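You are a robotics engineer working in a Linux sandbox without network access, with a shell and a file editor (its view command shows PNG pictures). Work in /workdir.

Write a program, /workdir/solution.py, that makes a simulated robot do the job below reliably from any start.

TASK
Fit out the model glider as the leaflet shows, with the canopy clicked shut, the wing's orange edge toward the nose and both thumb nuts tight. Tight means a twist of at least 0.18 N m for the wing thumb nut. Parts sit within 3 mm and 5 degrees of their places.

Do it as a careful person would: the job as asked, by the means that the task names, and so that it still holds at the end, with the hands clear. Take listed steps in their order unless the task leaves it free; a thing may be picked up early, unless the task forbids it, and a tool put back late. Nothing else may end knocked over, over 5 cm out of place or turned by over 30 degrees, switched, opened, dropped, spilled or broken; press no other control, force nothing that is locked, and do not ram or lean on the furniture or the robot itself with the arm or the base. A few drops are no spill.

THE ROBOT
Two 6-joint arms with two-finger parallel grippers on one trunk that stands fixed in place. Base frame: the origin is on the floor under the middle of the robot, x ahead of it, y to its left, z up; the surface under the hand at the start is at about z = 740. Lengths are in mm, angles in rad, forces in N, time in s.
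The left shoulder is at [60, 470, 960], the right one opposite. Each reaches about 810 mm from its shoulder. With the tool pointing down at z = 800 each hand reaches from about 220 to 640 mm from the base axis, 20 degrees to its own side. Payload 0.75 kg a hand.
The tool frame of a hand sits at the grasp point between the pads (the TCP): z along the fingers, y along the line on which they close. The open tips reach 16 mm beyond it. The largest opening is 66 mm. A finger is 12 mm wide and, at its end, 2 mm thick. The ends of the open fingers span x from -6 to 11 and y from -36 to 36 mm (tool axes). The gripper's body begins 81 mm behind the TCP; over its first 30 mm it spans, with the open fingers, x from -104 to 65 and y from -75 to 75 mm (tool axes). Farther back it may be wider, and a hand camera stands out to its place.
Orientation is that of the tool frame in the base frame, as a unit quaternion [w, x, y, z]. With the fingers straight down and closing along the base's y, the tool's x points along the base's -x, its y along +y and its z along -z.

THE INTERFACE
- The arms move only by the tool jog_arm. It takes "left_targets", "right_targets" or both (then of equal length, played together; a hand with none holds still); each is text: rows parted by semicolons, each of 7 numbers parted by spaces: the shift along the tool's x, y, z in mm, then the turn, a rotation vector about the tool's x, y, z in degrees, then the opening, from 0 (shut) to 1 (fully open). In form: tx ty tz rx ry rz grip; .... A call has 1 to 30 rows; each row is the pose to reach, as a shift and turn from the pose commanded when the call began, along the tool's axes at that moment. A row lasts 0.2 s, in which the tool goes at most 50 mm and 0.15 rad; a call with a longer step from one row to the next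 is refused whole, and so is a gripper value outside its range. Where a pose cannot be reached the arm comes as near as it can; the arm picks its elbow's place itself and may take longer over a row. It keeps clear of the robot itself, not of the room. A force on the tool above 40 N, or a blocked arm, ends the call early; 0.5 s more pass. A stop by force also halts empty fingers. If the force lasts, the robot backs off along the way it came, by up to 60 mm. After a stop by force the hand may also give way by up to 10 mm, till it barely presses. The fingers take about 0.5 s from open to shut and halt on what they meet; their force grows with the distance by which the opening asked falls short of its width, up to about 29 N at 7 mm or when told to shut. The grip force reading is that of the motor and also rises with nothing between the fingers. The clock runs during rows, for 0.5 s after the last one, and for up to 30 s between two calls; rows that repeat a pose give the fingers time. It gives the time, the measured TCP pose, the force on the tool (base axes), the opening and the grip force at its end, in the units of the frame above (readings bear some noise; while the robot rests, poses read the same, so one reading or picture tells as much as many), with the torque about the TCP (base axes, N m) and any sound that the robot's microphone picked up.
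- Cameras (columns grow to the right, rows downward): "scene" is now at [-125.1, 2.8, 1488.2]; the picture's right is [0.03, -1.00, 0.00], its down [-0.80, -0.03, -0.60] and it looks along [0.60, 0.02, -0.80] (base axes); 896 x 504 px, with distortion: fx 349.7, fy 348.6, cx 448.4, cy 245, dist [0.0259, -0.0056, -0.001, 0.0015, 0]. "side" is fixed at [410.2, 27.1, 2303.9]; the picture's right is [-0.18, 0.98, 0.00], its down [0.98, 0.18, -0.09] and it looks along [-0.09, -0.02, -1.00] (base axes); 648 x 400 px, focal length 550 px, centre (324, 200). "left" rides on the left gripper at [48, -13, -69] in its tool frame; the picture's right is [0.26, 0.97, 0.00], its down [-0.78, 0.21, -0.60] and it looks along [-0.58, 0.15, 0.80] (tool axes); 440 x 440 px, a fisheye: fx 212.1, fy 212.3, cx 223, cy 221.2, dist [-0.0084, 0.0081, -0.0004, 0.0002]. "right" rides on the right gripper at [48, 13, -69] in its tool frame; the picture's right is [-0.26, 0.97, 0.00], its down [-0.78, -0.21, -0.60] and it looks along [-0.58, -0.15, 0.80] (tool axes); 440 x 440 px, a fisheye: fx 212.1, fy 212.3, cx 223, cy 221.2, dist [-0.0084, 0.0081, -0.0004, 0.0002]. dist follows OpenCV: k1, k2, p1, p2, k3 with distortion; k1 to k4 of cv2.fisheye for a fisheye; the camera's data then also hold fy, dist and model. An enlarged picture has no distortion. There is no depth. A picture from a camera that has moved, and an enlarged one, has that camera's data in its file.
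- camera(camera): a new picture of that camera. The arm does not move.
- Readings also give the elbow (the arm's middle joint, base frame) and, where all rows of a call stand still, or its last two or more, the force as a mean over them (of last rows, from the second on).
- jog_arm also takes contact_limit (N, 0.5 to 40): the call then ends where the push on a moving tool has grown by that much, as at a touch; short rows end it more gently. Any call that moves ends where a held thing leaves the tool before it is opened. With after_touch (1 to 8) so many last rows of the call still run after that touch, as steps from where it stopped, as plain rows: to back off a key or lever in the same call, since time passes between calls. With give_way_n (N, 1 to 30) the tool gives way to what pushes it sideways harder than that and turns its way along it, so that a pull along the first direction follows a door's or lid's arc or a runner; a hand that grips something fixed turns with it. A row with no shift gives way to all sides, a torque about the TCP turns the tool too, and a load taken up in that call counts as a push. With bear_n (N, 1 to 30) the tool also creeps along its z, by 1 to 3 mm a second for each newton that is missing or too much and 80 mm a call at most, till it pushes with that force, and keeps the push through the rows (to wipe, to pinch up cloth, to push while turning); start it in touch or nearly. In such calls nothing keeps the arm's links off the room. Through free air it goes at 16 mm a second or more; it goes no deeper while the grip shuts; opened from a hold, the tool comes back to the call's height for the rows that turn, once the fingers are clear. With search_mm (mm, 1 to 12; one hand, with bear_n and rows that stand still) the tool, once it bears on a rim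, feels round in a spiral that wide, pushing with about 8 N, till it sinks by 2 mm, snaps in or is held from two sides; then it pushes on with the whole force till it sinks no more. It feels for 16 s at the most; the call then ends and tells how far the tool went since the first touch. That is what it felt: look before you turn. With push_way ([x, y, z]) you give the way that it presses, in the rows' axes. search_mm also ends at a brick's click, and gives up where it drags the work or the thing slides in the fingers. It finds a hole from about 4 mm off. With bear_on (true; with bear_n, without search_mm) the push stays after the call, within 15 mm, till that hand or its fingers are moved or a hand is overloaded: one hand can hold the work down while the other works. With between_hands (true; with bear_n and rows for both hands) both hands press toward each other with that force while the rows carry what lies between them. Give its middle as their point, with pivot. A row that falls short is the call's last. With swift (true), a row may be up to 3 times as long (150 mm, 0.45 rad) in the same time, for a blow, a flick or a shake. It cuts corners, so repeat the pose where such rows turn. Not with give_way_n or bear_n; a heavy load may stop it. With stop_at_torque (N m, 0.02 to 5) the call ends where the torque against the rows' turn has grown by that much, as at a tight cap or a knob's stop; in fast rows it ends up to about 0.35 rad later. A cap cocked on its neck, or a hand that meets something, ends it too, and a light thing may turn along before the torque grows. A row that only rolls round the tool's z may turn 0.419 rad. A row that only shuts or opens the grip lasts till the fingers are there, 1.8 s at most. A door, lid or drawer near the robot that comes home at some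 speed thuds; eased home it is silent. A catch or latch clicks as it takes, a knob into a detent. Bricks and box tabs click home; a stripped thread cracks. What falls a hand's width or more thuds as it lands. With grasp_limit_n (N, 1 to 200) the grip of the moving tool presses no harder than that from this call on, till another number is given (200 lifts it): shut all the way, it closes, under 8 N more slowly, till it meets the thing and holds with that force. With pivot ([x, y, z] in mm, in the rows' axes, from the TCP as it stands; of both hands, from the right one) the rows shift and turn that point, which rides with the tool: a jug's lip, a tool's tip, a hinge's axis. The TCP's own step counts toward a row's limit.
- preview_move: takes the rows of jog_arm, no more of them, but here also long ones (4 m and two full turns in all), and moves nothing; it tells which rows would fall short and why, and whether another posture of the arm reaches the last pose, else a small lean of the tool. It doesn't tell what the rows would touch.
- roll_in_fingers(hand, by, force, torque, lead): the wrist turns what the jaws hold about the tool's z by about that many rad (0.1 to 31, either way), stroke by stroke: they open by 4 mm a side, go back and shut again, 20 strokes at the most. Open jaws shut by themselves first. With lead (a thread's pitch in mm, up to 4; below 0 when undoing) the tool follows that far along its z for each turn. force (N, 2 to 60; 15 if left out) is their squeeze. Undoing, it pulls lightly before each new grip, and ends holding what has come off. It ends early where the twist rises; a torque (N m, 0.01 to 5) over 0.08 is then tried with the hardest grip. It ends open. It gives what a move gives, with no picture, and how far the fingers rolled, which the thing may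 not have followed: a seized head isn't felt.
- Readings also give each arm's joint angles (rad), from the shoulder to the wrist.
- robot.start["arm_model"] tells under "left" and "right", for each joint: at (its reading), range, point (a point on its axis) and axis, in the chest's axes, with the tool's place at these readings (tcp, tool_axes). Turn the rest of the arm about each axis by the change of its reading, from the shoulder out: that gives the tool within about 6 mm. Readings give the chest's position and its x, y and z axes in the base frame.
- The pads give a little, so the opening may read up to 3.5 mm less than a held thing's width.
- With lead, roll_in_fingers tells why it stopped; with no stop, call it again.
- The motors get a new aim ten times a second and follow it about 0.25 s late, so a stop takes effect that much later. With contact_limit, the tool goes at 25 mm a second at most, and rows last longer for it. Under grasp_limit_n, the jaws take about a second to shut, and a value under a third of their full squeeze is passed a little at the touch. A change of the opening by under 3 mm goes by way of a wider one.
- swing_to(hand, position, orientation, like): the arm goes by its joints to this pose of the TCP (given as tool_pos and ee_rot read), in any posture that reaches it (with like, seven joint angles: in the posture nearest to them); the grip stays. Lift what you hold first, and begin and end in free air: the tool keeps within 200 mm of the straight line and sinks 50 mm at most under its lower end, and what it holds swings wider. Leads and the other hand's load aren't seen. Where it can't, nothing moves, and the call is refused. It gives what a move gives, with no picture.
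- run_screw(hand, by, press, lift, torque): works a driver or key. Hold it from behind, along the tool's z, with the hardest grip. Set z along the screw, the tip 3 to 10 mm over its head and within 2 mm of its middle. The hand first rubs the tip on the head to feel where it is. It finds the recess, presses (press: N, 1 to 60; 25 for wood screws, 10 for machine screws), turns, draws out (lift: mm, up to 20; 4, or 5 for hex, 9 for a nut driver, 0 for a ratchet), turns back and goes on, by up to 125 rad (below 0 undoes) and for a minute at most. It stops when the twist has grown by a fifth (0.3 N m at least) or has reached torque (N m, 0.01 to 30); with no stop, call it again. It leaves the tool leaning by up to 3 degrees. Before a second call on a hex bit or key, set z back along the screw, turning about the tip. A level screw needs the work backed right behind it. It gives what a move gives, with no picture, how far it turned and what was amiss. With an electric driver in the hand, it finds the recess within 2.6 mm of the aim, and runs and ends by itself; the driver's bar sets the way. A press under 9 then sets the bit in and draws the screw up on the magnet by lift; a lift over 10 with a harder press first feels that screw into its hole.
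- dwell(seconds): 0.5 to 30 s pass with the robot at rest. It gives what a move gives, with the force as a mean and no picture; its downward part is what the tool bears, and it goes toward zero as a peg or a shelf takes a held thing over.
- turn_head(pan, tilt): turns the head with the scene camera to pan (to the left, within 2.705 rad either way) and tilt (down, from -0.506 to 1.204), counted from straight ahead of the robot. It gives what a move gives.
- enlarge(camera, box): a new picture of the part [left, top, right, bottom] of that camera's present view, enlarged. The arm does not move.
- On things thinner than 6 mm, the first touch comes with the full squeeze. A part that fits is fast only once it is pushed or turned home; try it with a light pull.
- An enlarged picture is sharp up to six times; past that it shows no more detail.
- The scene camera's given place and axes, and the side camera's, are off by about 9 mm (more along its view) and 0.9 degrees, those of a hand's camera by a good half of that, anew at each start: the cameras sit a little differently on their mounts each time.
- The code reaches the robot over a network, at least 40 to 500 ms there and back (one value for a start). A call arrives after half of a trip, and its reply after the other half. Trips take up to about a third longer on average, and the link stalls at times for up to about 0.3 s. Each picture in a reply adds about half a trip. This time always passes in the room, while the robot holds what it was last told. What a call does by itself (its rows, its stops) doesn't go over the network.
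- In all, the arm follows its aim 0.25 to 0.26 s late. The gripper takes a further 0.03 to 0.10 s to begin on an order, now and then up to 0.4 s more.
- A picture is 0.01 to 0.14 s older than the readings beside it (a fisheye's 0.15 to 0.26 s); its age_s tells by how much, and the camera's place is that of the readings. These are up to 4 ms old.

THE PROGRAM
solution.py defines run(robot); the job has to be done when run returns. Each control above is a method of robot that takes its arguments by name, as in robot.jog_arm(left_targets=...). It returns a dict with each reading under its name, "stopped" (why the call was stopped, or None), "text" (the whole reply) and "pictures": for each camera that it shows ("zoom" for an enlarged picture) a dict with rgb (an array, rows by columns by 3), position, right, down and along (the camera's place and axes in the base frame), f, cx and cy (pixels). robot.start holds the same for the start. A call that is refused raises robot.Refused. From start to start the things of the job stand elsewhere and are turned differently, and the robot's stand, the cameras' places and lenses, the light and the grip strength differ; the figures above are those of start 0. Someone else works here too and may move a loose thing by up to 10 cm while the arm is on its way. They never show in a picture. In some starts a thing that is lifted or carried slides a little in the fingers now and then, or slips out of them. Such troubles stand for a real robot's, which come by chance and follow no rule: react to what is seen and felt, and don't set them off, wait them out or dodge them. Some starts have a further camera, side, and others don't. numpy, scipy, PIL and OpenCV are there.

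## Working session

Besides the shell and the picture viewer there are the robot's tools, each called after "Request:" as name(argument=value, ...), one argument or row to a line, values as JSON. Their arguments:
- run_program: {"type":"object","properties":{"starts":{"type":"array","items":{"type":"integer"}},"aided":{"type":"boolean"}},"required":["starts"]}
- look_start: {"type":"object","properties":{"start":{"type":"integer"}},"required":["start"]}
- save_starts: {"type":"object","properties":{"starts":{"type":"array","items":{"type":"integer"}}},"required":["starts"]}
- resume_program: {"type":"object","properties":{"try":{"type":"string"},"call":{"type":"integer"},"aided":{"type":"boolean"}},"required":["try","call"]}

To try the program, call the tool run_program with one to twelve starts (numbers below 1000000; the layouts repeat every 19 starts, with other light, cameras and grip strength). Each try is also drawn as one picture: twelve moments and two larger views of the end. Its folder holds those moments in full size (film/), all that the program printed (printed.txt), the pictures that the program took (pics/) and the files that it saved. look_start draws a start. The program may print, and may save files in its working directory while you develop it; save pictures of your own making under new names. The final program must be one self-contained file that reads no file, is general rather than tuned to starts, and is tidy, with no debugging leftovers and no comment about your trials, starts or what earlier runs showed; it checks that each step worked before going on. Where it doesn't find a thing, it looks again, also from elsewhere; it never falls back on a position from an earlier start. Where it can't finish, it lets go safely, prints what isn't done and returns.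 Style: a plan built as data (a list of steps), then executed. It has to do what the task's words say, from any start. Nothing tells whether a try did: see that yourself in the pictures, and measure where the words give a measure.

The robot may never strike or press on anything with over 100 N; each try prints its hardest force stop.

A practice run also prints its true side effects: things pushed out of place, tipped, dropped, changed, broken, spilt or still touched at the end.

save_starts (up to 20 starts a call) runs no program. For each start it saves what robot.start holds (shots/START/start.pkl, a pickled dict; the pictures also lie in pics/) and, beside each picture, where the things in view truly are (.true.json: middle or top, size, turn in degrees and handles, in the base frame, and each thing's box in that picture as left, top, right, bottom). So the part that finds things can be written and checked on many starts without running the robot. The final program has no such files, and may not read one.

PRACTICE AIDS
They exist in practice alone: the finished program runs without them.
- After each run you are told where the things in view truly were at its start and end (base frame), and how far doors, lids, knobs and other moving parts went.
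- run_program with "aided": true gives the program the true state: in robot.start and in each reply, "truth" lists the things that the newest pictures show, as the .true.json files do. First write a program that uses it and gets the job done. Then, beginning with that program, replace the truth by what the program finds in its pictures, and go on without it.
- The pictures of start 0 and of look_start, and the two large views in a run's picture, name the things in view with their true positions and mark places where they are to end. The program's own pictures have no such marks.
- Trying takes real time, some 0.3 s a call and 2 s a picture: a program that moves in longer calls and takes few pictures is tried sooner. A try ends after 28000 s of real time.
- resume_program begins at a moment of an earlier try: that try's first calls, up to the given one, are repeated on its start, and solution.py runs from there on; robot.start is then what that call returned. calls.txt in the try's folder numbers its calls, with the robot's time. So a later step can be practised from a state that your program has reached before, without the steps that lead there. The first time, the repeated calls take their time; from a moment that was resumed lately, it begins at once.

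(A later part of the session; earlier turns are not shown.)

```bash
cd /workdir; cat src/e_parts.py src/f_world.py
```

```text
# ---------------------------------------------------------------- parts and the ways to hold them

def spins(count):
    return np.array([turn(Z, 2 * np.pi * k / count) for k in range(count)])


def half_turns(centre):
    return np.array([np.eye(4)] + [shift(centre) @ turn(axis, np.pi) @ shift(-np.array(centre)) for axis in (X, Y, Z)])


Grasp = namedtuple("Grasp", "hand width cost")


def fan(point, across, width, cost=0.0, tips=(0, 0, 0)):
    """Grasps that close along one line of a part, with the fingers coming from every side.

    The fingertips are off the point by tips, in the hand's axes.
    """
    first = np.cross(across, Z if abs(across[2]) < 0.5 else X)
    ways = [rotation(across * angle) @ first for angle in np.arange(0, 360, 7.5) * DEG]
    return [Grasp(pose(np.c_[np.cross(y, z), y, z], point) @ shift(tips), width, cost) for z in ways for y in (across, -across)]


class Kind:
    """A kind of part: its looks, its symmetries, the sides it can rest on and the ways to grasp it.

    The rests are directions in the part that may point up, each with the cost of setting it down so.
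    The mix-ups are turns after which the part looks nearly the same. The leans are further directions
    that may point up when it leans on something.
    """

    def __init__(self, shape, paint, symmetries, rests, grasps, mix_ups=(), leans=()):
        self.shape, self.paint, self.symmetries, self.rests = shape, paint, symmetries, rests
        self.round = len(symmetries) > 12
        self.centre = (shape.corners.min(0) + shape.corners.max(0)) / 2
        self.radius = np.linalg.norm(shape.corners - self.centre, axis=1).max()
        self.stances = [up for up, _ in rests] + [unit(np.array(up, float)) for up in leans]
        self.mix_ups = [shift(self.centre) @ T @ shift(-self.centre) for T in mix_ups]
        self.skin = shape.along_edges(np.arange(len(shape.edge_solid)), 0.0)
        self.skin = self.skin[np.unique((self.skin / 5).round(), axis=0, return_index=True)[1]]
        kept, seen = [], set()
        for grasp in grasps:
            if key(grasp.hand) not in seen and shape.depth_inside(apply(grasp.hand, BODY_SKIN), 5) <= 0:
                kept.append(grasp)
                seen.update(key(T) for T in symmetries @ grasp.hand)
        self.grasps = kept

    def yaws(self, up, step):
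        """The headings that differ for the part when it rests with a direction up."""
        return np.arange(0, 6.28 / (self.symmetries[:, :3, :3] @ up @ up > 0.99).sum(), step)

    def resting(self, up, yaw, x, y, floor):
        """The pose in which the part rests on a floor with its middle over a point."""
        T = turn(Z, yaw) @ pose(swing_onto(up, Z)) @ shift(-self.centre)
        return shift(x, y, floor - apply(T, self.shape.corners)[:, 2].min()) @ T

    def nearest(self, T, to):
        """Of the poses that look like T, the one that is turned least from another pose."""
        if self.round:
            return pose(swing_onto(to[:3, 2], T[:3, 2]) @ to[:3, :3], T[:3, 3])
        alike = T @ self.symmetries
        return alike[np.einsum("nij,ij->n", alike[:, :3, :3], to[:3, :3]).argmax()]

    def oddness(self, T):
        """A handicap for a pose in which the part hardly ever lies."""
        return 0.06 * (self.radius > 40 and self.symmetries[:, 2, 2].min() > 0 and T[2, 2] < 0.7)

    def differ(self, A, B, shift_mm=6.0, turn_deg=20.0):
        """Whether the part looks different at two poses."""
        twist = twist_between(self.nearest(A, B) @ shift(self.centre), B @ shift(self.centre))
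        return np.linalg.norm(twist[:3]) > shift_mm or np.linalg.norm(twist[3:]) > turn_deg * DEG


def key(T):
    return tuple((T[:3].ravel() + 1e-4).round(2))


def block_kind(paint, length):
    centre = (0, 0, 12)
    grasps = [g for across, width in ((X, 26), (Y, length), (Z, 24)) for g in fan(centre, across, width, tips=(0, 0, -1))]
    quarters = [turn(axis, 90 * DEG) for axis in (X, Y, Z)] + [turn(unit(X + Y + Z), angle * DEG) for angle in (120, 240)]
    mix_ups = {24: quarters[1:3], 28: quarters, 40: quarters[1:2]}[length]
    symmetries, rests = half_turns(centre), [(Z, 0), (X, 0), (Y, 0)]
    if length == 24:
        symmetries, rests = np.vstack([symmetries, symmetries @ shift(centre) @ quarters[0] @ shift(0, 0, -12)]), rests[:2]
    return Kind(block(paint, length), paint, symmetries, rests, grasps, mix_ups)


ONE = np.eye(4)[None]
KINDS = {
    "ballast": block_kind("gold", 24),
    "battery": block_kind("blue", 40),
    "logger": block_kind("green", 28),
    "canopy": Kind(CANOPY, "black", spins(2), [(Z, 0), (X, 1), (-Z, 1)],
                   fan((0, 0, 15), X, 40) + fan((0, 18, 15), X, 40, 0.3) + fan((0, 0, 16), Z, 32, 0.5),
                   [turn(Y, angle * DEG) for angle in (90, 180, 270)]),
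    "nose": Kind(NOSE, "orange", spins(24), [(Z, 0), (X, 3)], fan((0, 0, 13), X, 32, tips=(0, 0, 2))),
    "tailplane": Kind(TAILPLANE, "white", half_turns((0, 0, 4)), [(Z, 0)],
                      fan((0, 0, 4), Y, 46, tips=(0, 0, 1.5)) + fan((20, 0, 4), Y, 46, 0.4, tips=(0, 0, 1.5))),
    "fin": Kind(FIN, "orange", ONE, [(Z, 1), (X, 0), (-X, 0)],
                fan((0, 0, 6), X, 13) + fan((0, -8, 40), X, 6.5, 1.5) + fan((0, 0, 7), Y, 46, 1)),
    "wing": Kind(WING, "orange", ONE, [(Z, 0), (-Z, 9)],
                 [g for x in (0, -20, 20, -40, 40) for g in fan((x, 0, 4.5), Y, 56, (x / 35) ** 2, tips=(0, 0, 1.5))]),
    "nut": Kind(NUT, "red", spins(24), [(Z, 0), (-Z, 0), (X, 1.5)], fan((0, 0, 10), X, 25.5, tips=(0, 0, 1)), [turn(X, np.pi)], [X + Z, X - Z]),
    "sensor": Kind(SENSOR, "steel", spins(6), [(Z, 1.5), (Y, 0)], fan((0, 0, 14), Y, 17, tips=(0, 0, 1)),
                   leans=[(0, 3, 1), (0, 3, -1), (3, 0, 1), (3, 0, -1)]),
}


# Where the kit's holders keep a part. These are the first places to look at.
HOLDERS = {"wing": shift(-100, 0, 10) @ turn(Z, 90 * DEG), "tailplane": shift(40, -270, 10),
           "fin": shift(75, -370, 0), "nose": shift(90, 322, 34) @ turn(X, -90 * DEG)}


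class Part(Body):
    """One part of the kit. Its pose is None as long as it hasn't been found."""

    def __init__(self, name, T=None):
        self.name, self.kind = name, KINDS[name]
        super().__init__(self.kind.shape, T)
        self.seat = None
        self.holder = HOLDERS.get(name)
        self.last_seen = np.array([0, -330 if name in ("nut", "sensor") else 330, 0.0]) if self.holder is None else self.holder[:3, 3]

    def middle(self):
        return apply(self.T, self.kind.centre)

    def in_holder(self):
        return self.name in HOLDERS and not self.kind.differ(self.T, HOLDERS[self.name])

    def lose(self, near):
        self.T, self.seat, self.last_seen = None, None, near * (1, 1, 0)


# A seat is a part's pose on the fuselage. The part slides home along its own z, over the depth. It is let go
# when it has the rest to go, or else pushed on by the overrun. The spot is where fingertips can press it
# home, in the part's frame. The props are places where the other hand can hold the glider down meanwhile.
Seat = namedtuple("Seat", "name T depth rest overrun spot props", defaults=(0, 2, None, ()))


# ---------------------------------------------------------------- clearance

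class Relief:
    """The height of everything that a hand must stay above, as maps over the kit frame."""
    CELL = 2.0
    CORNER = np.array([-560, -800])
    SIZE = np.array([500, 800])
    GROWTH = (1, 2, 6)

    def __init__(self, bodies, base):
        x, y = np.meshgrid(*[c + self.CELL * (np.arange(n) + 0.5) for c, n in zip(self.CORNER, self.SIZE)], indexing="ij")
        height = np.full(x.shape, -BOARD_THICKNESS, np.float32)
        # The leaflet and other people's things stand behind the board.
        behind = x - BOARD_HALF[0] - 85
        height[behind > 0] = np.minimum(60 + 1.5 * behind[behind > 0], 270)
        # Higher benches with tall things on them flank the table.
        for region, top in (((y < -545) | (y > 745), 112), ((y < -635) | (y < -562) & (np.abs(x + 140) < 45), 285)):
            height[region] = np.maximum(height[region], top)
        ahead, left = np.moveaxis(apply(inverse(base), np.stack([x, y, 0 * x], -1))[..., :2], -1, 0)
        from_shoulder = np.hypot(ahead - SHOULDER["left"][0], np.abs(left) - SHOULDER["left"][1])
        for region, top in ((ahead < 172, 835), (from_shoulder < 105, 850), (from_shoulder < 80, 1010)):
            height[region] = np.maximum(height[region], top + base[2, 3])
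        for body in bodies:
            for solid in body.shape.solids:
                rows, columns = self.cells(apply(body.T, solid.corners))
                patch = slice(rows.min(), rows.max() + 1), slice(columns.min(), columns.max() + 1)
                height[patch] = np.maximum(height[patch], solid.top(body.T, x[patch], y[patch]))
        self.maps = [cv2.dilate(height, cv2.getStructuringElement(cv2.MORPH_ELLIPSE, (2 * n + 1,) * 2)) for n in self.GROWTH]

    def cells(self, points):
        cells = np.clip(((points[..., :2] - self.CORNER) / self.CELL).astype(int), 0, self.SIZE - 1)
        return cells[..., 0], cells[..., 1]

    def above(self, poses, points, growth):
        """For each pose, how high the lowest of the points is over the relief."""
        moved = points.astype(np.float32) @ np.swapaxes(poses[:, :3, :3], 1, 2).astype(np.float32) + poses[:, None, :3, 3].astype(np.float32)
        return (moved[..., 2] - self.maps[growth][self.cells(moved)]).min(1)

    def clearance(self, poses, gap):
        """Room under a hand whose fingers move between the given openings, beyond what it needs."""
        def both(points):
            return np.vstack([(points + (0, g / 2, 0)) * (1, side, 1) for g in np.ravel(gap) for side in (-1, 1)])
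        return np.minimum.reduce([self.above(poses, both(FINGER_SKIN), 0),
                                  self.above(poses, both(SHANK_SKIN), 1) - 1,
                                  self.above(poses, BODY_SKIN, 2) - 4])
# ---------------------------------------------------------------- keeping track of the work

class World:
    """Where the board, the fuselage, the parts and the hands are believed to be."""
    FUSELAGE_FLOOR = spread((0.6, 0.6, 0.03), (0.03, 0.03, 0.25))

    def __init__(self, robot):
        self.robot = robot
        self.sounds = []
        self.hands = {side: Hand(robot, side, self.sounds) for side in ("left", "right")}
        self.table, self.board = Body(TABLE, np.eye(4)), Body(BOARD, np.eye(4))
        self.fuselage = Body(FUSELAGE, shift(10, 0, 0))
        self.fuselage_doubt = np.linalg.inv(spread((8, 8, 0.03), (0.03, 0.03, 3)))
        self.parts = [Part(name) for name in KINDS for _ in range(2 if name in ("nut", "sensor") else 1)]
        self.base = self.seen = None

    def other(self, hand):
        return self.hands["left" if hand.side == "right" else "right"]

    def held(self):
        return [hand.holding for hand in self.hands.values() if hand.holding]

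    def glider(self):
        return [self.fuselage] + [part for part in self.parts if part.seat]

    def seat_pose(self, seat, out=0.0):
        return self.fuselage.T @ seat.T @ shift(0, 0, out)

    def standing(self, *but):
        """All bodies at rest whose places are known."""
        away = self.held() + list(but)
        return [self.board, self.fuselage] + [p for p in self.parts if p.T is not None and p not in away]

    def relief(self, *but):
        return Relief(self.standing(*but), self.base)

    def disturb(self, shift_mm=1.5, turn_deg=1.0):
        """Notes that the glider has been touched and may have slid."""
        self.fuselage_doubt = self.fuselage_doubt + np.linalg.inv(spread((shift_mm, shift_mm, 1e-3), (1e-3, 1e-3, turn_deg)))

    def scenery(self, view, *more):
        """The bodies in a view; the fingers in it only hide things."""
        return [self.table] + self.standing(*more) + view.masks + list(more)

    def support(self, body, view):
        return Edges(view, body, self.scenery(view, *([body] if isinstance(body, Part) else []))).support()

    def find_board(self, picture):
        """Finds the board in a picture of the scene camera and sets up the kit frame. Tells whether it did."""
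        view, top, cell = View(picture), TABLE_HEIGHT + BOARD_THICKNESS, 5
        colour = view.rgb.astype(np.float32) + 12
        yellow = np.clip((colour[..., 1] - colour[..., 2]) / colour.sum(2), 0, 0.15)
        grid = np.mgrid[-450:451:cell, -800:801:cell].transpose(1, 2, 0)
        pattern = np.pad(np.ones(2 * BOARD_HALF // cell, np.float32), 6)
        found = []
        for yaw in np.arange(-45, 46, 2.5) * DEG:
            frame = shift(450, 0, top) @ turn(Z, yaw)
            pixels = view.project(apply(frame, np.c_[grid.reshape(-1, 2), np.zeros(grid.size // 2)]))
            match = cv2.matchTemplate(view.read(yellow, pixels.reshape(grid.shape)), pattern, cv2.TM_CCOEFF_NORMED)
            corner = np.unravel_index(match.argmax(), match.shape)
            found.append((match.max(), frame @ shift(*(grid[corner] + (np.array(pattern.shape) - 1) * cell / 2), 0)))
        view.T = inverse(max(found, key=lambda f: f[0])[1]) @ view.given
        fit([(view, [self.board, self.fuselage], self.scenery(view))], [unknown([view], spread((25, 25, 10), (1, 1, 2)))], (10, 6, 4, 3))
        if self.support(self.board, view) < 0.3:
            return False
        # The board lies level on the table, whatever the error of the camera's mount.
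        seen = view.given @ inverse(view.T)
        eye = view.given[:3, 3]
        place = eye + (seen[:3, 3] - eye) * (top - eye[2]) / (seen[2, 3] - eye[2])
        self.base = inverse(pose(turn(Z, rotvec(seen)[2]), place))
        for side, hand in self.hands.items():
            hand.calibration = Calibration(side, self.base, inverse(TIP) @ hand.given_mount)
        return True

    @staticmethod
    def find_fingers(hand, views):
        """Finds where the camera truly sits on a hand, from the outline of the open fingers."""
        fingers = Body(finger_pair(hand.gap, FINGER), np.eye(4))
        bodies = [fingers, Body(finger_pair(hand.gap, *KNUCKLE), np.eye(4), mask=True), Body(BACKDROP, np.eye(4))]
        given = inverse(TIP) @ hand.given_mount
        for view in views:
            view.T = given
        fit([(view, [fingers], bodies) for view in views], [unknown(views, spread((4, 4, 8), 0.4, given))], (35, 20, 8, 3))
        hand.calibration.mount = views[0].T
        return max(Edges(view, fingers, bodies).support() for view in views) > 0.6

    def snap(self, hand):
        """Takes a picture with a hand's camera."""
        view = View(self.robot.camera(camera=hand.side)["pictures"][hand.side])
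        hand.read_pose = view.given @ inverse(hand.given_mount)
        hand.joints = backward(hand.side, hand.read_pose)
        return view

    def zoom(self, hand, view, point, span):
        """An enlarged picture of the surroundings of a point in the hand's present view."""
        half = np.clip(view.focal[0] * np.arctan(span / np.linalg.norm(point - view.T[:3, 3])), 37, 115)
        middle = np.clip(view.project(point)[0], half, view.size - half)
        box = [int(v) for v in np.r_[middle - half, middle + half]]
        close = View(self.robot.enlarge(camera=hand.side, box=box)["pictures"]["zoom"])
        close.T, close.masks = view.T @ inverse(view.given) @ close.given, view.masks
        return close

    def look(self, hand, view=None):
        """Learns from pictures where the hand, the glider and the part in the fingers are."""
        view, calibration, part = view or self.snap(hand), hand.calibration, hand.holding
        view.T = calibration.camera(hand.joints)
        view.masks = [Body(finger_pair(hand.gap, FINGER, *KNUCKLE), hand.pose(), mask=True), Body(PLATFORM, self.base, mask=True)]
        views = [view]
        if part:
            part.T = hand.held_pose()
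            views.append(self.zoom(hand, view, part.middle(), min(part.kind.radius + 15, 75)))
            self.fit_hold(hand, views)
            view.masks.append(Body(part.shape, hand.held_pose(), mask=True))
        covariance = self.track(views, calibration.doubt(hand.joints))
        calibration.learn(hand.joints, view.T, covariance)
        if part:
            part.T = hand.held_pose()
        return view

    def glider_support(self, view):
        """How well a view bears out the glider's pose; None if it shows too little of the glider."""
        matches = np.concatenate([Edges(view, body, self.scenery(view)).matches() for body in self.glider()])
        return matches.mean() if len(matches) > 120 else None

    def track(self, views, doubt):
        """As fit_views, with a second and wider try if the glider doesn't seem to be where it was."""
        things, results = views + views[0].masks + self.glider(), []
        before, fuselage_doubt = [thing.T for thing in things], self.fuselage_doubt
        for handicap in (0, 0.1):
            covariance = self.fit_views(views, doubt)
            self.seen = self.glider_support(views[0])
            results.append(((self.seen or 0) - handicap, self.seen, covariance, self.fuselage_doubt, [thing.T for thing in things]))
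            if self.seen is None or self.seen > 0.38:
                break
            self.fuselage_doubt = fuselage_doubt
            self.disturb(15, 6)
            for thing, T in zip(things, before):
                thing.T = T
        _, self.seen, covariance, self.fuselage_doubt, poses = max(results, key=lambda r: r[0])
        for thing, T in zip(things, poses):
            thing.T = T
        return covariance

    def fit_views(self, views, doubt):
        """Fits the camera and the glider to a picture and its enlargements. Returns the covariance of the camera's pose."""
        view, glider = views[0], self.glider()
        unknowns = [unknown(views + view.masks, np.linalg.inv(doubt)), unknown(glider, np.linalg.inv(self.fuselage_doubt))]
        near = max(view.T[2, 3] - 50, 90)
        blur = view.focal[0] * np.sqrt(np.trace(doubt[:3, :3] + self.fuselage_doubt[:3, :3]) / near ** 2 + np.trace(doubt[3:, 3:]))
        reaches = (45, 25, 12, 5, 3) if blur > 12 else (22, 8, 3) if blur > 5 else (12, 5, 3)
        sights = [(each, [self.board] + glider, self.scenery(each)) for each in views]
        seen = fit(sights[:1], unknowns, reaches)
        if len(views) > 1:
            seen = fit(sights, unknowns, (9, 4))
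        covariance = np.linalg.inv(seen + block_diag(*[u.information for u in unknowns]))
        self.fuselage_doubt = np.diag(np.maximum(np.diag(covariance[6:, 6:]), 1 / np.diag(self.FUSELAGE_FLOOR)))
        return covariance[:6, :6]

    def fit_hold(self, hand, views):
        """Measures how the held part sits between the fingers, allowing that it has slid."""
        part, T, results = hand.holding, hand.pose(), []
        sights = [(view, [part], self.scenery(view, part)) for view in views]
        for doubt, first, reaches, handicap in ((((1.0, 0.6, 1.0), (1.2, 2, 0.8)), (), (16, 7, 3), 0),
                                                (((4, 1, 4), (3, 10, 3)), (), (45, 20, 8, 3), 0.05),
                                                (((6, 1, 6), (3, 15, 3)), (35, 16), (25, 10, 4), 0.05)):
            part.T = T @ hand.hold
            unknowns = [unknown([Body(None, T), part], spread(*doubt, T))]
            fit(sights[:1], unknowns, first)
            fit(sights, unknowns, reaches)
            results.append((self.support(part, views[-1]) - handicap, inverse(T) @ part.T))
            if results[-1][0] > 0.78:
                break
        hand.hold_support, hand.hold = max(results, key=lambda r: r[0])

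    def fit_part(self, part, view, information, reaches):
        """Fits a part that stands still to a picture. Returns how well the picture bears it out."""
        fit([(view, [part], self.scenery(view, part))], [unknown([Body(None, shift(part.middle())), part], information)], reaches)
        return self.support(part, view)
```

```bash
cd /workdir; cat src/h_routes.py src/i_finding.py
```

```text
# ---------------------------------------------------------------- choosing grasps and paths

PARK = np.array([0.0, -0.25, 1.85, 0.0, 1.5, 0.0])
HOVER = 40.0
ATTITUDES = np.array([turn(Z, yaw) @ turn(Y, np.pi + lean) for yaw in np.arange(0, 360, 15) * DEG for lean in np.arange(-45, 46, 7.5) * DEG])

SIGHT_LINE = np.linspace((22, 0, -62), (44, 0, -124), 6)

Route = namedtuple("Route", "cost hand grasp pick staging")


def strain(hand, poses):
    """What it costs to work at each hand pose; infinite where the hand can't get there from above."""
    joints = hand.calibration.joints(poses)
    room = np.minimum(joint_room(joints), joint_room(hand.calibration.joints(raised(poses, HOVER))) + 0.06)
    tilt = np.arccos(np.clip(-poses[:, 2, 2], -1, 1))
    camera_height = poses[:, 2, :3] @ unit(hand.calibration.mount[:3, 3])
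    cost = ((tilt / (50 * DEG)) ** 2 + 1.5 * np.clip((1.1 - joints[:, 2]) / 0.6, 0, None) ** 2
            + np.clip(1 - room / 0.25, 0, None) ** 2 + 2 * np.clip(0.7 - camera_height, 0, None) + 8 * poses[:, 2, 1] ** 2)
    return np.where(room > 0.02, cost, np.inf)


def working_cost(hand, poses, gaps, relief, lean=27 * DEG):
    """As strain, but also counting how near the hand comes to other things."""
    cost = np.full(len(poses), np.inf)
    open_ones = np.flatnonzero((poses[:, 2, 2] < -0.3) & (np.abs(poses[:, 2, 1]) < np.sin(lean)))
    cost[open_ones] = strain(hand, poses[open_ones])
    open_ones = np.flatnonzero(np.isfinite(cost))
    for batch in np.array_split(open_ones, len(open_ones) // 2000 + 1):
        room = relief.clearance(poses[batch], gaps)
        hidden = relief.above(poses[batch], SIGHT_LINE, 2) < 0
        cost[batch] += np.where(room > 0.5, np.clip(1 - room / 6, 0, None) + hidden, np.inf)
    return cost


def grasp_costs(hand, kind, poses, relief, spare, lean=27 * DEG):
    """Costs of holding a part at each pose, by grasp and symmetry, and the hand's poses for them."""
    hands = poses[:, None, None] @ (kind.symmetries @ np.array([g.hand for g in kind.grasps])[:, None])
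    widths = np.array([g.width for g in kind.grasps])
    cost = np.zeros(hands.shape[:3])
    for width in np.unique(widths):
        some = hands[:, widths == width]
        gaps = width, min(width + spare, FULL_GAP)
        cost[:, widths == width] = working_cost(hand, some.reshape(-1, 4, 4), gaps, relief, lean).reshape(some.shape[:3])
    return cost + np.array([g.cost for g in kind.grasps])[:, None] / 2, hands


def staging_poses(kind, relief):
    """Poses in which a part can be set down on free spots of the board, and the cost of each."""
    spots = np.mgrid[-110:111:20, -400:401:20].reshape(2, -1).T.astype(float)
    ring = lathe([(0, r) for r in np.linspace(0, kind.radius + 22, 6)], sides=24)
    spots = spots[relief.above(np.array([shift(x, y, 0) for x, y in spots]), ring, 1) > -0.5]
    spots = spots[(np.abs(spots) < BOARD_HALF - min(kind.radius, 20) - 5).all(1)]
    chosen = list(spots[np.argsort(np.linalg.norm(spots - (-110, 0), axis=1))[:1]])
    while 0 < len(chosen) < 12:
        apart = np.linalg.norm(spots[:, None] - chosen, axis=2).min(1)
        chosen.append(spots[(apart / (200 + np.linalg.norm(spots - (-110, 0), axis=1))).argmax()])
    options = [(kind.resting(up, yaw, x, y, 0.0), cost) for x, y in chosen for up, cost in kind.rests
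               for yaw in ([0] if kind.round and abs(up[2]) == 1 else np.arange(0, 360, 22.5) * DEG)]
    return np.array([T for T, _ in options]).reshape(-1, 4, 4), np.array([cost for _, cost in options])


def plan_route(world, part, goals):
    """The first move of the cheapest way to one of the goals, setting the part down on the way if need be."""
    relief, kind, hands = world.relief(part), part.kind, list(world.hands.values())
    picks, poses = zip(*(grasp_costs(hand, kind, part.T[None], relief, 10) for hand in hands))
    picks = np.array(picks)[:, 0]
    direct = np.array([grasp_costs(hand, kind, goals, relief, 6)[0].min((0, 2)) for hand in hands])
    onward, stages = direct, None
    if (picks.min(2) + direct).min() > 5:
        stages, extra = staging_poses(kind, relief)
        there = np.array([grasp_costs(hand, kind, stages, relief, 14, 5 * DEG)[0].min(2) for hand in hands])
        for _ in range(3):
            via = there + (3 + extra + (there + onward[:, None]).min((0, 2)))[:, None]
            onward = np.minimum(direct, via.min(1, initial=np.inf))
    total = picks + onward[..., None]
    h, g, s = np.unravel_index(total.argmin(), total.shape)
    if not np.isfinite(total[h, g, s]):
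        return None
    staging = None if direct[h, g] <= onward[h, g] else stages[via[h, :, g].argmin()]
    return Route(total[h, g, s], hands[h], kind.grasps[g], poses[h][0, g, s], staging)


def plan_place(hand, goals, costs, relief):
    """Of the poses that look like one of the goals, the best for the part as it is held, or None."""
    options = (goals[:, None] @ hand.holding.kind.symmetries).reshape(-1, 4, 4)
    cost = working_cost(hand, options @ inverse(hand.hold), (hand.gap, min(hand.gap + 5, FULL_GAP)), relief)
    cost += np.repeat(np.broadcast_to(costs, len(goals)), len(hand.holding.kind.symmetries))
    if not np.isfinite(cost).any():
        return None
    return options[(cost - 0.1 * np.einsum("nij,ij->n", options[:, :3, :3], hand.held_pose()[:3, :3])).argmin()]


def widest_opening(relief, T, width):
    """How far fingers at a pose may open round a thing without touching others."""
    openings = np.minimum(width + np.array([22, 16, 10]), FULL_GAP)
    return next((gap for gap in openings if relief.clearance(T[None], gap)[0] > 1), openings[-1])


def bulk(hand, poses):
    """For each pose, points on the outside of the hand and its forearm."""
    points = np.vstack([BODY_SKIN[::2], SHANK_SKIN[::4], SHANK_SKIN[::4] * (1, -1, 1)])
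    elbows = apply(hand.calibration.base(), forward(hand.side, hand.calibration.joints(poses))[1])
    forearms = np.linspace(poses[:, :3, 3] - (WRIST_TO_TCP + TIP[2, 3]) * poses[:, :3, 2], elbows, 10, axis=1)
    return np.hstack([points @ np.swapaxes(poses[:, :3, :3], 1, 2) + poses[:, None, :3, 3]]
                     + [forearms + 30 * side * axis for axis in (X, Y, Z) for side in (-1, 1)])


def crowding(hand, poses, other, others_poses):
    """What it costs a hand to be at each pose while the other one goes through its own poses."""
    apart = KDTree(bulk(other, others_poses).reshape(-1, 3)).query(bulk(hand, poses), distance_upper_bound=100)[0].min(1)
    return np.where(apart > 25, 3 * np.clip(1 - apart / 100, 0, None), np.inf)


def travel(world, hand, target, relief=None, **options):
    """Takes a hand up, across clear of everything, and down to the target."""
    relief, start, calibration = relief or world.relief(), hand.pose(), hand.calibration
    gaps = hand.gap, options.get("opening", hand.gap)
    for rise in range(0, 250, 20):
        height = max(start[2, 3], target[2, 3]) + rise
        ends = [raised(T, height - T[2, 3]) for T in (start, target)]
        first, last = (np.clip(calibration.joints(T), JOINT_LOW - 0.1, JOINT_HIGH + 0.05) for T in ends)
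        across = np.linspace(first, last, 4 + int(np.abs(last - first).max() / 0.05))
        poses = calibration.hand(across)
        room = relief.clearance(poses, gaps).min()
        if hand.holding:
            room = min(room, relief.above(poses @ hand.hold, hand.holding.kind.skin, 2).min())
        if room > 18:
            break
    legs = [hand.line(start, poses[0]), across, hand.line(poses[-1], target)]
    moving = [leg for leg, before in zip(legs, (hand.joints, first, last)) if np.abs(leg[-1] - before).max() > 0.004]
    if hand.follow(*(moving or legs[-1:]), step=32 if hand.holding else 45, **options):
        raise Trouble(f"the {hand.side} hand was stopped on its way")


def park(world, hand):
    if np.abs(hand.joints - PARK).max() > 0.15:
        travel(world, hand, hand.calibration.hand(PARK))


def make_way_for(world, hand):
    for other in world.hands.values():
        if other is not hand:
            park(world, other)
# ---------------------------------------------------------------- finding the parts

SPOTS = np.array([(x, y, 0.0) for x in (-80, 90) for y in (-410, -260, -90, 90, 260, 410)])
LEVEL = spread((5, 5, 0.4), (0.3, 0.3, 8))
LOOSE = spread(4, 10)
SURE = 0.4


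def aim_camera(world, point, distance=160.0, hand=None, unlike=()):
    """Brings a hand's camera over a point, from elsewhere than the given places. Returns the hand."""
    poses = shift(point) @ ATTITUDES @ shift(-35, 0, -distance)
    relief, options = world.relief(), []
    for candidate in [hand] if hand else [h for h in world.hands.values() if not h.holding]:
        eyes = (poses @ candidate.calibration.mount)[:, :3, 3]
        cost = working_cost(candidate, poses, FULL_GAP, relief) + 0.3 * np.abs(candidate.calibration.joints(poses) - candidate.joints).max(1)
        for place in unlike:
            cost += 3 * np.clip(1 - np.linalg.norm(eyes - place, axis=1) / (0.7 * distance + 40), 0, None)
        options.append((cost.min() + np.linalg.norm(point - apply(world.base, SHOULDER[candidate.side])) / 150, candidate, poses[cost.argmin()]))
    cost, hand, target = min(options, key=lambda o: o[0])
    if not np.isfinite(cost):
        raise Trouble("no hand can get a view of that place")
    make_way_for(world, hand)
    travel(world, hand, target, opening=FULL_GAP, rest=1)
    return hand


class Standouts:
    """A map of how a view differs from the level surfaces that should be in it."""
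    CELL = 3.0

    def __init__(self, world, view):
        foot = view.at_height(view.centre, 0.0)[0] * 0.4 + view.T[:3, 3] * 0.6
        grid = np.mgrid[-330:331:self.CELL, -330:331:self.CELL].transpose(1, 2, 0) + foot[:2]
        points = np.c_[grid.reshape(-1, 2), np.full(grid.size // 2, 6.0)]
        self.eye, self.size = view.T[:3, 3], grid.shape[:2]
        self.rays = unit(points - self.eye)
        signal = view.read(view.signal, view.project(points).reshape(grid.shape))
        hits = cast(self.eye, self.rays, world.scenery(view))
        self.points = self.eye + self.rays * hits.depth[:, None]
        level = (view.faces(points, 6) & (hits.normal[:, 2] > 0.5) & (apply(inverse(world.base), self.points)[:, 0] > 176)
                 & (np.abs(points[:, :2]) < BOARD_HALF + 200).all(1))
        self.bare, self.floor = np.zeros(self.size, np.float32), np.zeros_like(signal)
        for material, trust in (("table", 1), ("wood", 1), ("grey", 0.7), ("white", 0.5)):
            surface = cv2.erode(np.float32(level & (hits.colour == COLOURS[material]).all(1)).reshape(self.size), np.ones((3, 3)))
            weight = surface
            for _ in range(4):
                mean = cv2.GaussianBlur(signal * weight[..., None], (0, 0), 12) / (cv2.GaussianBlur(weight, (0, 0), 12)[..., None] + 1e-6)
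                weight = surface / (1 + ((signal - mean) ** 2).sum(2) / 15 ** 2) ** 2
            self.bare += trust * surface
            self.floor += mean * surface[..., None]
        self.change = signal - self.floor

    def explain(self, part):
        covered = cast(self.eye, self.rays, [part]).body.reshape(self.size) == 0
        self.bare *= 1 - cv2.dilate(np.float32(covered), np.ones((5, 5)))

    def places(self, kind, count):
        """The points of the surfaces that stand out most in the way that a kind of part would."""
        weights = np.array([0.5, 1, 1], np.float32)
        merit = np.linalg.norm(self.change * weights, axis=2)
        if kind.paint not in ("gold", "steel"):
            along = (self.change * weights * unit((CHANNELS @ COLOURS[kind.paint] - self.floor) * weights)).sum(2)
            merit = np.clip(3 * along - 2 * merit, 0, None)
        radius = min(np.ptp(kind.shape.corners, axis=0).mean() / 2, 25)
        merit = cv2.GaussianBlur(np.float32(np.minimum(merit, 70) * self.bare), (0, 0), 0.6 * radius / self.CELL).ravel()
        places = []
        while len(places) < count and merit.max() > 7:
            places.append(self.points[merit.argmax()])
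            merit[np.linalg.norm(self.points - places[-1], axis=1) < 1.5 * radius + 8] = 0
        return places


def has_paint(world, part, view):
    """Whether the picture has the part's colour where the part is believed to be."""
    eye, bodies = view.T[:3, 3], world.scenery(view, part)
    points = apply(part.T, part.kind.centre + np.concatenate([s * (part.kind.skin - part.kind.centre) for s in (0.3, 0.55, 0.8)]))
    points = points[view.faces(points)]
    hits = cast(eye, unit(points - eye), bodies)
    materials = np.array([solid.material for solid in part.shape.solids])
    own = (hits.body == len(bodies) - 1) & (materials[hits.solid % len(materials)] == part.kind.paint)
    if own.sum() < 3:
        return False
    light, *tint = view.read(view.signal, view.project(points[own])).mean(0)
    if part.kind.paint in ("black", "white", "steel"):
        return np.hypot(*tint) < 0.3 * light + 18 and dict(black=light < 130, white=light > 110, steel=light > 35)[part.kind.paint]
    return np.hypot(*tint) > 14 and angle_between(np.array(tint), (CHANNELS @ COLOURS[part.kind.paint])[1:]) < 40 * DEG


def floors(world, points, below, *but):
    """The height of whatever lies under each point and is lower than a limit."""
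    tops = np.array([solid.top(body.T, *points.T[:2]) for body in world.standing(*but) for solid in body.shape.solids])
    return np.where(tops < below, tops, -1e3).max(0, initial=-BOARD_THICKNESS)


def hovering(world, part):
    """How far the part is believed to be above what it should rest on."""
    points, middle = apply(part.T, part.shape.corners), part.middle()
    return (points[:, 2] - floors(world, 0.8 * points + 0.2 * middle, middle[2] + 6, part)).min()


def refine(world, part, view, reach):
    """Fits a loose part to a picture, lying flat if that does about as well as leaning. Returns how likely the fit is."""
    def likelihood(information, reaches):
        return world.fit_part(part, view, information, reaches) - 0.03 * np.clip(abs(hovering(world, part)) - 1.5, 0, 6)

    scale = view.scale(part.middle())[0]
    results = [(likelihood(LOOSE, (max(reach * scale, 12), max(1.2 * scale, 6), 3)) - 0.08, part.T)]
    middle = part.middle()
    ups = np.array([S[:3, :3] @ up for S in part.kind.symmetries for up, _ in part.kind.rests]) @ part.T[:3, :3].T
    if ups[:, 2].max() > np.cos(20 * DEG):
        part.T = shift(middle) @ pose(swing_onto(ups[ups[:, 2].argmax()], Z)) @ shift(-middle) @ part.T
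        sight = middle - view.T[:3, 3]
        part.T = shift(-hovering(world, part) * sight / min(sight[2], -30)) @ part.T
        results.append((likelihood(LEVEL, (max(2 * scale, 10), 6, 3)), part.T))
    likely, part.T = max(results, key=lambda r: r[0])
    return likely * has_paint(world, part, view)


def sort_out(world, part, view):
    """Refines a part's pose, also trying the turns that are easily mixed up. Returns how likely the best is."""
    believed, results = part.T, []
    for number, mix_up in enumerate([np.eye(4)] + part.kind.mix_ups):
        part.T = believed @ mix_up
        likely = refine(world, part, view, 5)
        results.append((likely - 0.02 * bool(number) - part.kind.oddness(part.T), likely, part.T))
    _, likely, part.T = max(results, key=lambda r: r[0])
    return likely


def recognise(world, part, view, place):
    """Tries a part in all the ways it can lie at a place in a view. Returns how likely the best is."""
    kind, pixel, guesses = part.kind, view.project(place), []
    cell = min(kind.radius, 45) / 14
    gradients = Gradients(view, cell * view.scale(place)[0])
    around = floors(world, lathe([(0, 1), (0, 14)], place, sides=6), place[2] + 15, part)
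    for floor in np.unique(around.round())[-2:]:
        for up in kind.stances:
            for yaw in kind.yaws(up, (15 if kind.radius < 40 else 7.5) * DEG):
                height = apply(kind.resting(up, yaw, 0, 0, floor), kind.centre)[2]
                part.T = kind.resting(up, yaw, *view.at_height(pixel, height)[0, :2], floor)
                score, offset = gradients.slide(Edges(view, part, [world.table, world.board, *view.masks, part], 60))
                guesses.append((score, kind.resting(up, yaw, *view.at_height(pixel + offset, height)[0, :2], floor)))
    results = []
    for _, guess in sorted(guesses, key=lambda g: -g[0]):
        if len(results) < 5 and all(kind.differ(guess, T) for _, T, _ in results):
            part.T = guess
            results.append((refine(world, part, view, 3 * cell), guess, part.T))
    likely, _, part.T = max(results, key=lambda r: r[0])
    return sort_out(world, part, view) if likely > SURE - 0.15 else likely


def check_holders(world, view):
    """Looks for parts in those of the kit's holders that a view shows."""
    for part in world.parts:
        if part.holder is not None and view.faces(apply(part.holder, part.kind.centre), 30)[0]:
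            part.T, part.holder = part.holder, None
            if world.fit_part(part, view, LEVEL, (10, 5, 3)) * has_paint(world, part, view) < SURE:
                part.lose(part.middle())


def search_view(world, hand, view, wanted):
    """Looks for lost parts in the hand's present view."""
    check_holders(world, view)
    wanted = [part for part in wanted if part.T is None and part.holder is None]
    standouts, closeups, tried = Standouts(world, view) if wanted else None, [], set()

    def closeup(place, kind):
        for close in closeups:
            if close.faces(lathe([(10, kind.radius + 8)], place, sides=8)).all():
                return close
        closeups.append(world.zoom(hand, view, place, kind.radius + 30))
        return closeups[-1]

    for part in sorted(wanted, key=lambda p: (p.kind.paint in ("gold", "steel"), -p.kind.radius)):
        for place in standouts.places(part.kind, 3):
            if (part.name, *place) not in tried:
                tried.add((part.name, *place))
                if recognise(world, part, view if part.name == "wing" else closeup(place, part.kind), place) > SURE:
                    standouts.explain(part)
                    break
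                part.T = None


def find_kit(world):
    """Finds the board, then each camera's place on its hand and each hand's place over the board."""
    robot = world.robot
    picture = robot.start["pictures"]["scene"]
    glances = [(0, 0.95), (0.25, 1.1), (-0.25, 0.8), (0, 1.2)]
    while not world.find_board(picture):
        if not glances:
            raise Trouble("the kit's board isn't in sight")
        pan, tilt = glances.pop(0)
        robot.turn_head(pan=pan, tilt=tilt)
        picture = robot.camera(camera="scene")["pictures"]["scene"]
    for hand, side in zip(world.hands.values(), (1, -1)):
        shots = []
        for spot in ((0, side * 130, 0), (-40, side * 330, 0)):
            aim_camera(world, np.array(spot, float), 190, hand)
            shots.append((world.snap(hand), hand.joints))
        if not world.find_fingers(hand, [view for view, _ in shots]):
            raise Trouble(f"the {hand.side} hand's camera doesn't show its fingers")
        for view, joints in shots:
            hand.calibration.moved(np.abs(joints - hand.joints))
            hand.joints = joints
            check_holders(world, world.look(hand, view))


def find_glider(world):
    """Looks at the glider from above, and searches its surroundings if it has been moved."""
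    view = world.look(aim_camera(world, apply(world.fuselage.T, (0, 0, 50))))
    if world.seen is not None and world.seen > 0.38:
        return
    glider, results = world.glider(), []
    before = [body.T for body in glider]
    for x, y in itertools.product(range(-105, 106, 35), repeat=2):
        for body, T in zip(glider, before):
            body.T = shift(x, y, 0) @ T
        fit([(view, glider[:1], world.scenery(view))], [unknown(glider, spread((20, 20, 0.03), (0.03, 0.03, 10)))], (35, 15, 6, 3), 6)
        results.append((world.glider_support(view) or 0, [body.T for body in glider]))
    support, poses = max(results, key=lambda r: r[0])
    for body, T in zip(glider, poses if support > 0.35 else before):
        body.T = T
    world.disturb(3, 2)
    if support <= 0.35:
        raise Trouble("can't find the glider")


def find_parts(world, wanted=None):
    """Looks over the table till the wanted parts are found, going round a second time from elsewhere."""
    wanted = wanted or world.parts
    unvisited, eyes, here = [(0, spot) for spot in SPOTS] + [(1, spot) for spot in SPOTS], {}, None
    while unvisited:
        lost = [part for part in wanted if part.T is None]
        if not lost:
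            return
        here = lost[0].last_seen if here is None else here
        unvisited.sort(key=lambda u: 1000 * u[0] + min(np.linalg.norm(u[1] - p.last_seen) for p in lost) + 0.5 * np.linalg.norm(u[1] - here))
        here = unvisited.pop(0)[1]
        hand = aim_camera(world, here, unlike=eyes.get(tuple(here), ()))
        view = world.look(hand)
        eyes[tuple(here)] = [view.T[:3, 3]]
        search_view(world, hand, view, [part for part in world.parts if part.T is None])
    if any(part.T is None for part in wanted):
        raise Trouble("can't find the " + ", ".join(part.name for part in wanted if part.T is None))


def confirm(world, hand, part):
    """Measures a loose part from close by, and looks around for it if it isn't there any more."""
    view, middle = world.look(hand), part.middle()
    close = view if part.name == "wing" else world.zoom(hand, view, middle, part.kind.radius + 18)
    likely = world.fit_part(part, close, LEVEL, (20, 8, 3)) if part.in_holder() else sort_out(world, part, close)
    if likely < SURE + 0.1:
        likely, part.T = max((likely, part.T), (recognise(world, part, close, middle), part.T), key=lambda r: r[0])
    if likely < SURE:
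        part.lose(middle)
        search_view(world, hand, view, [part])
    return likely >= SURE
```

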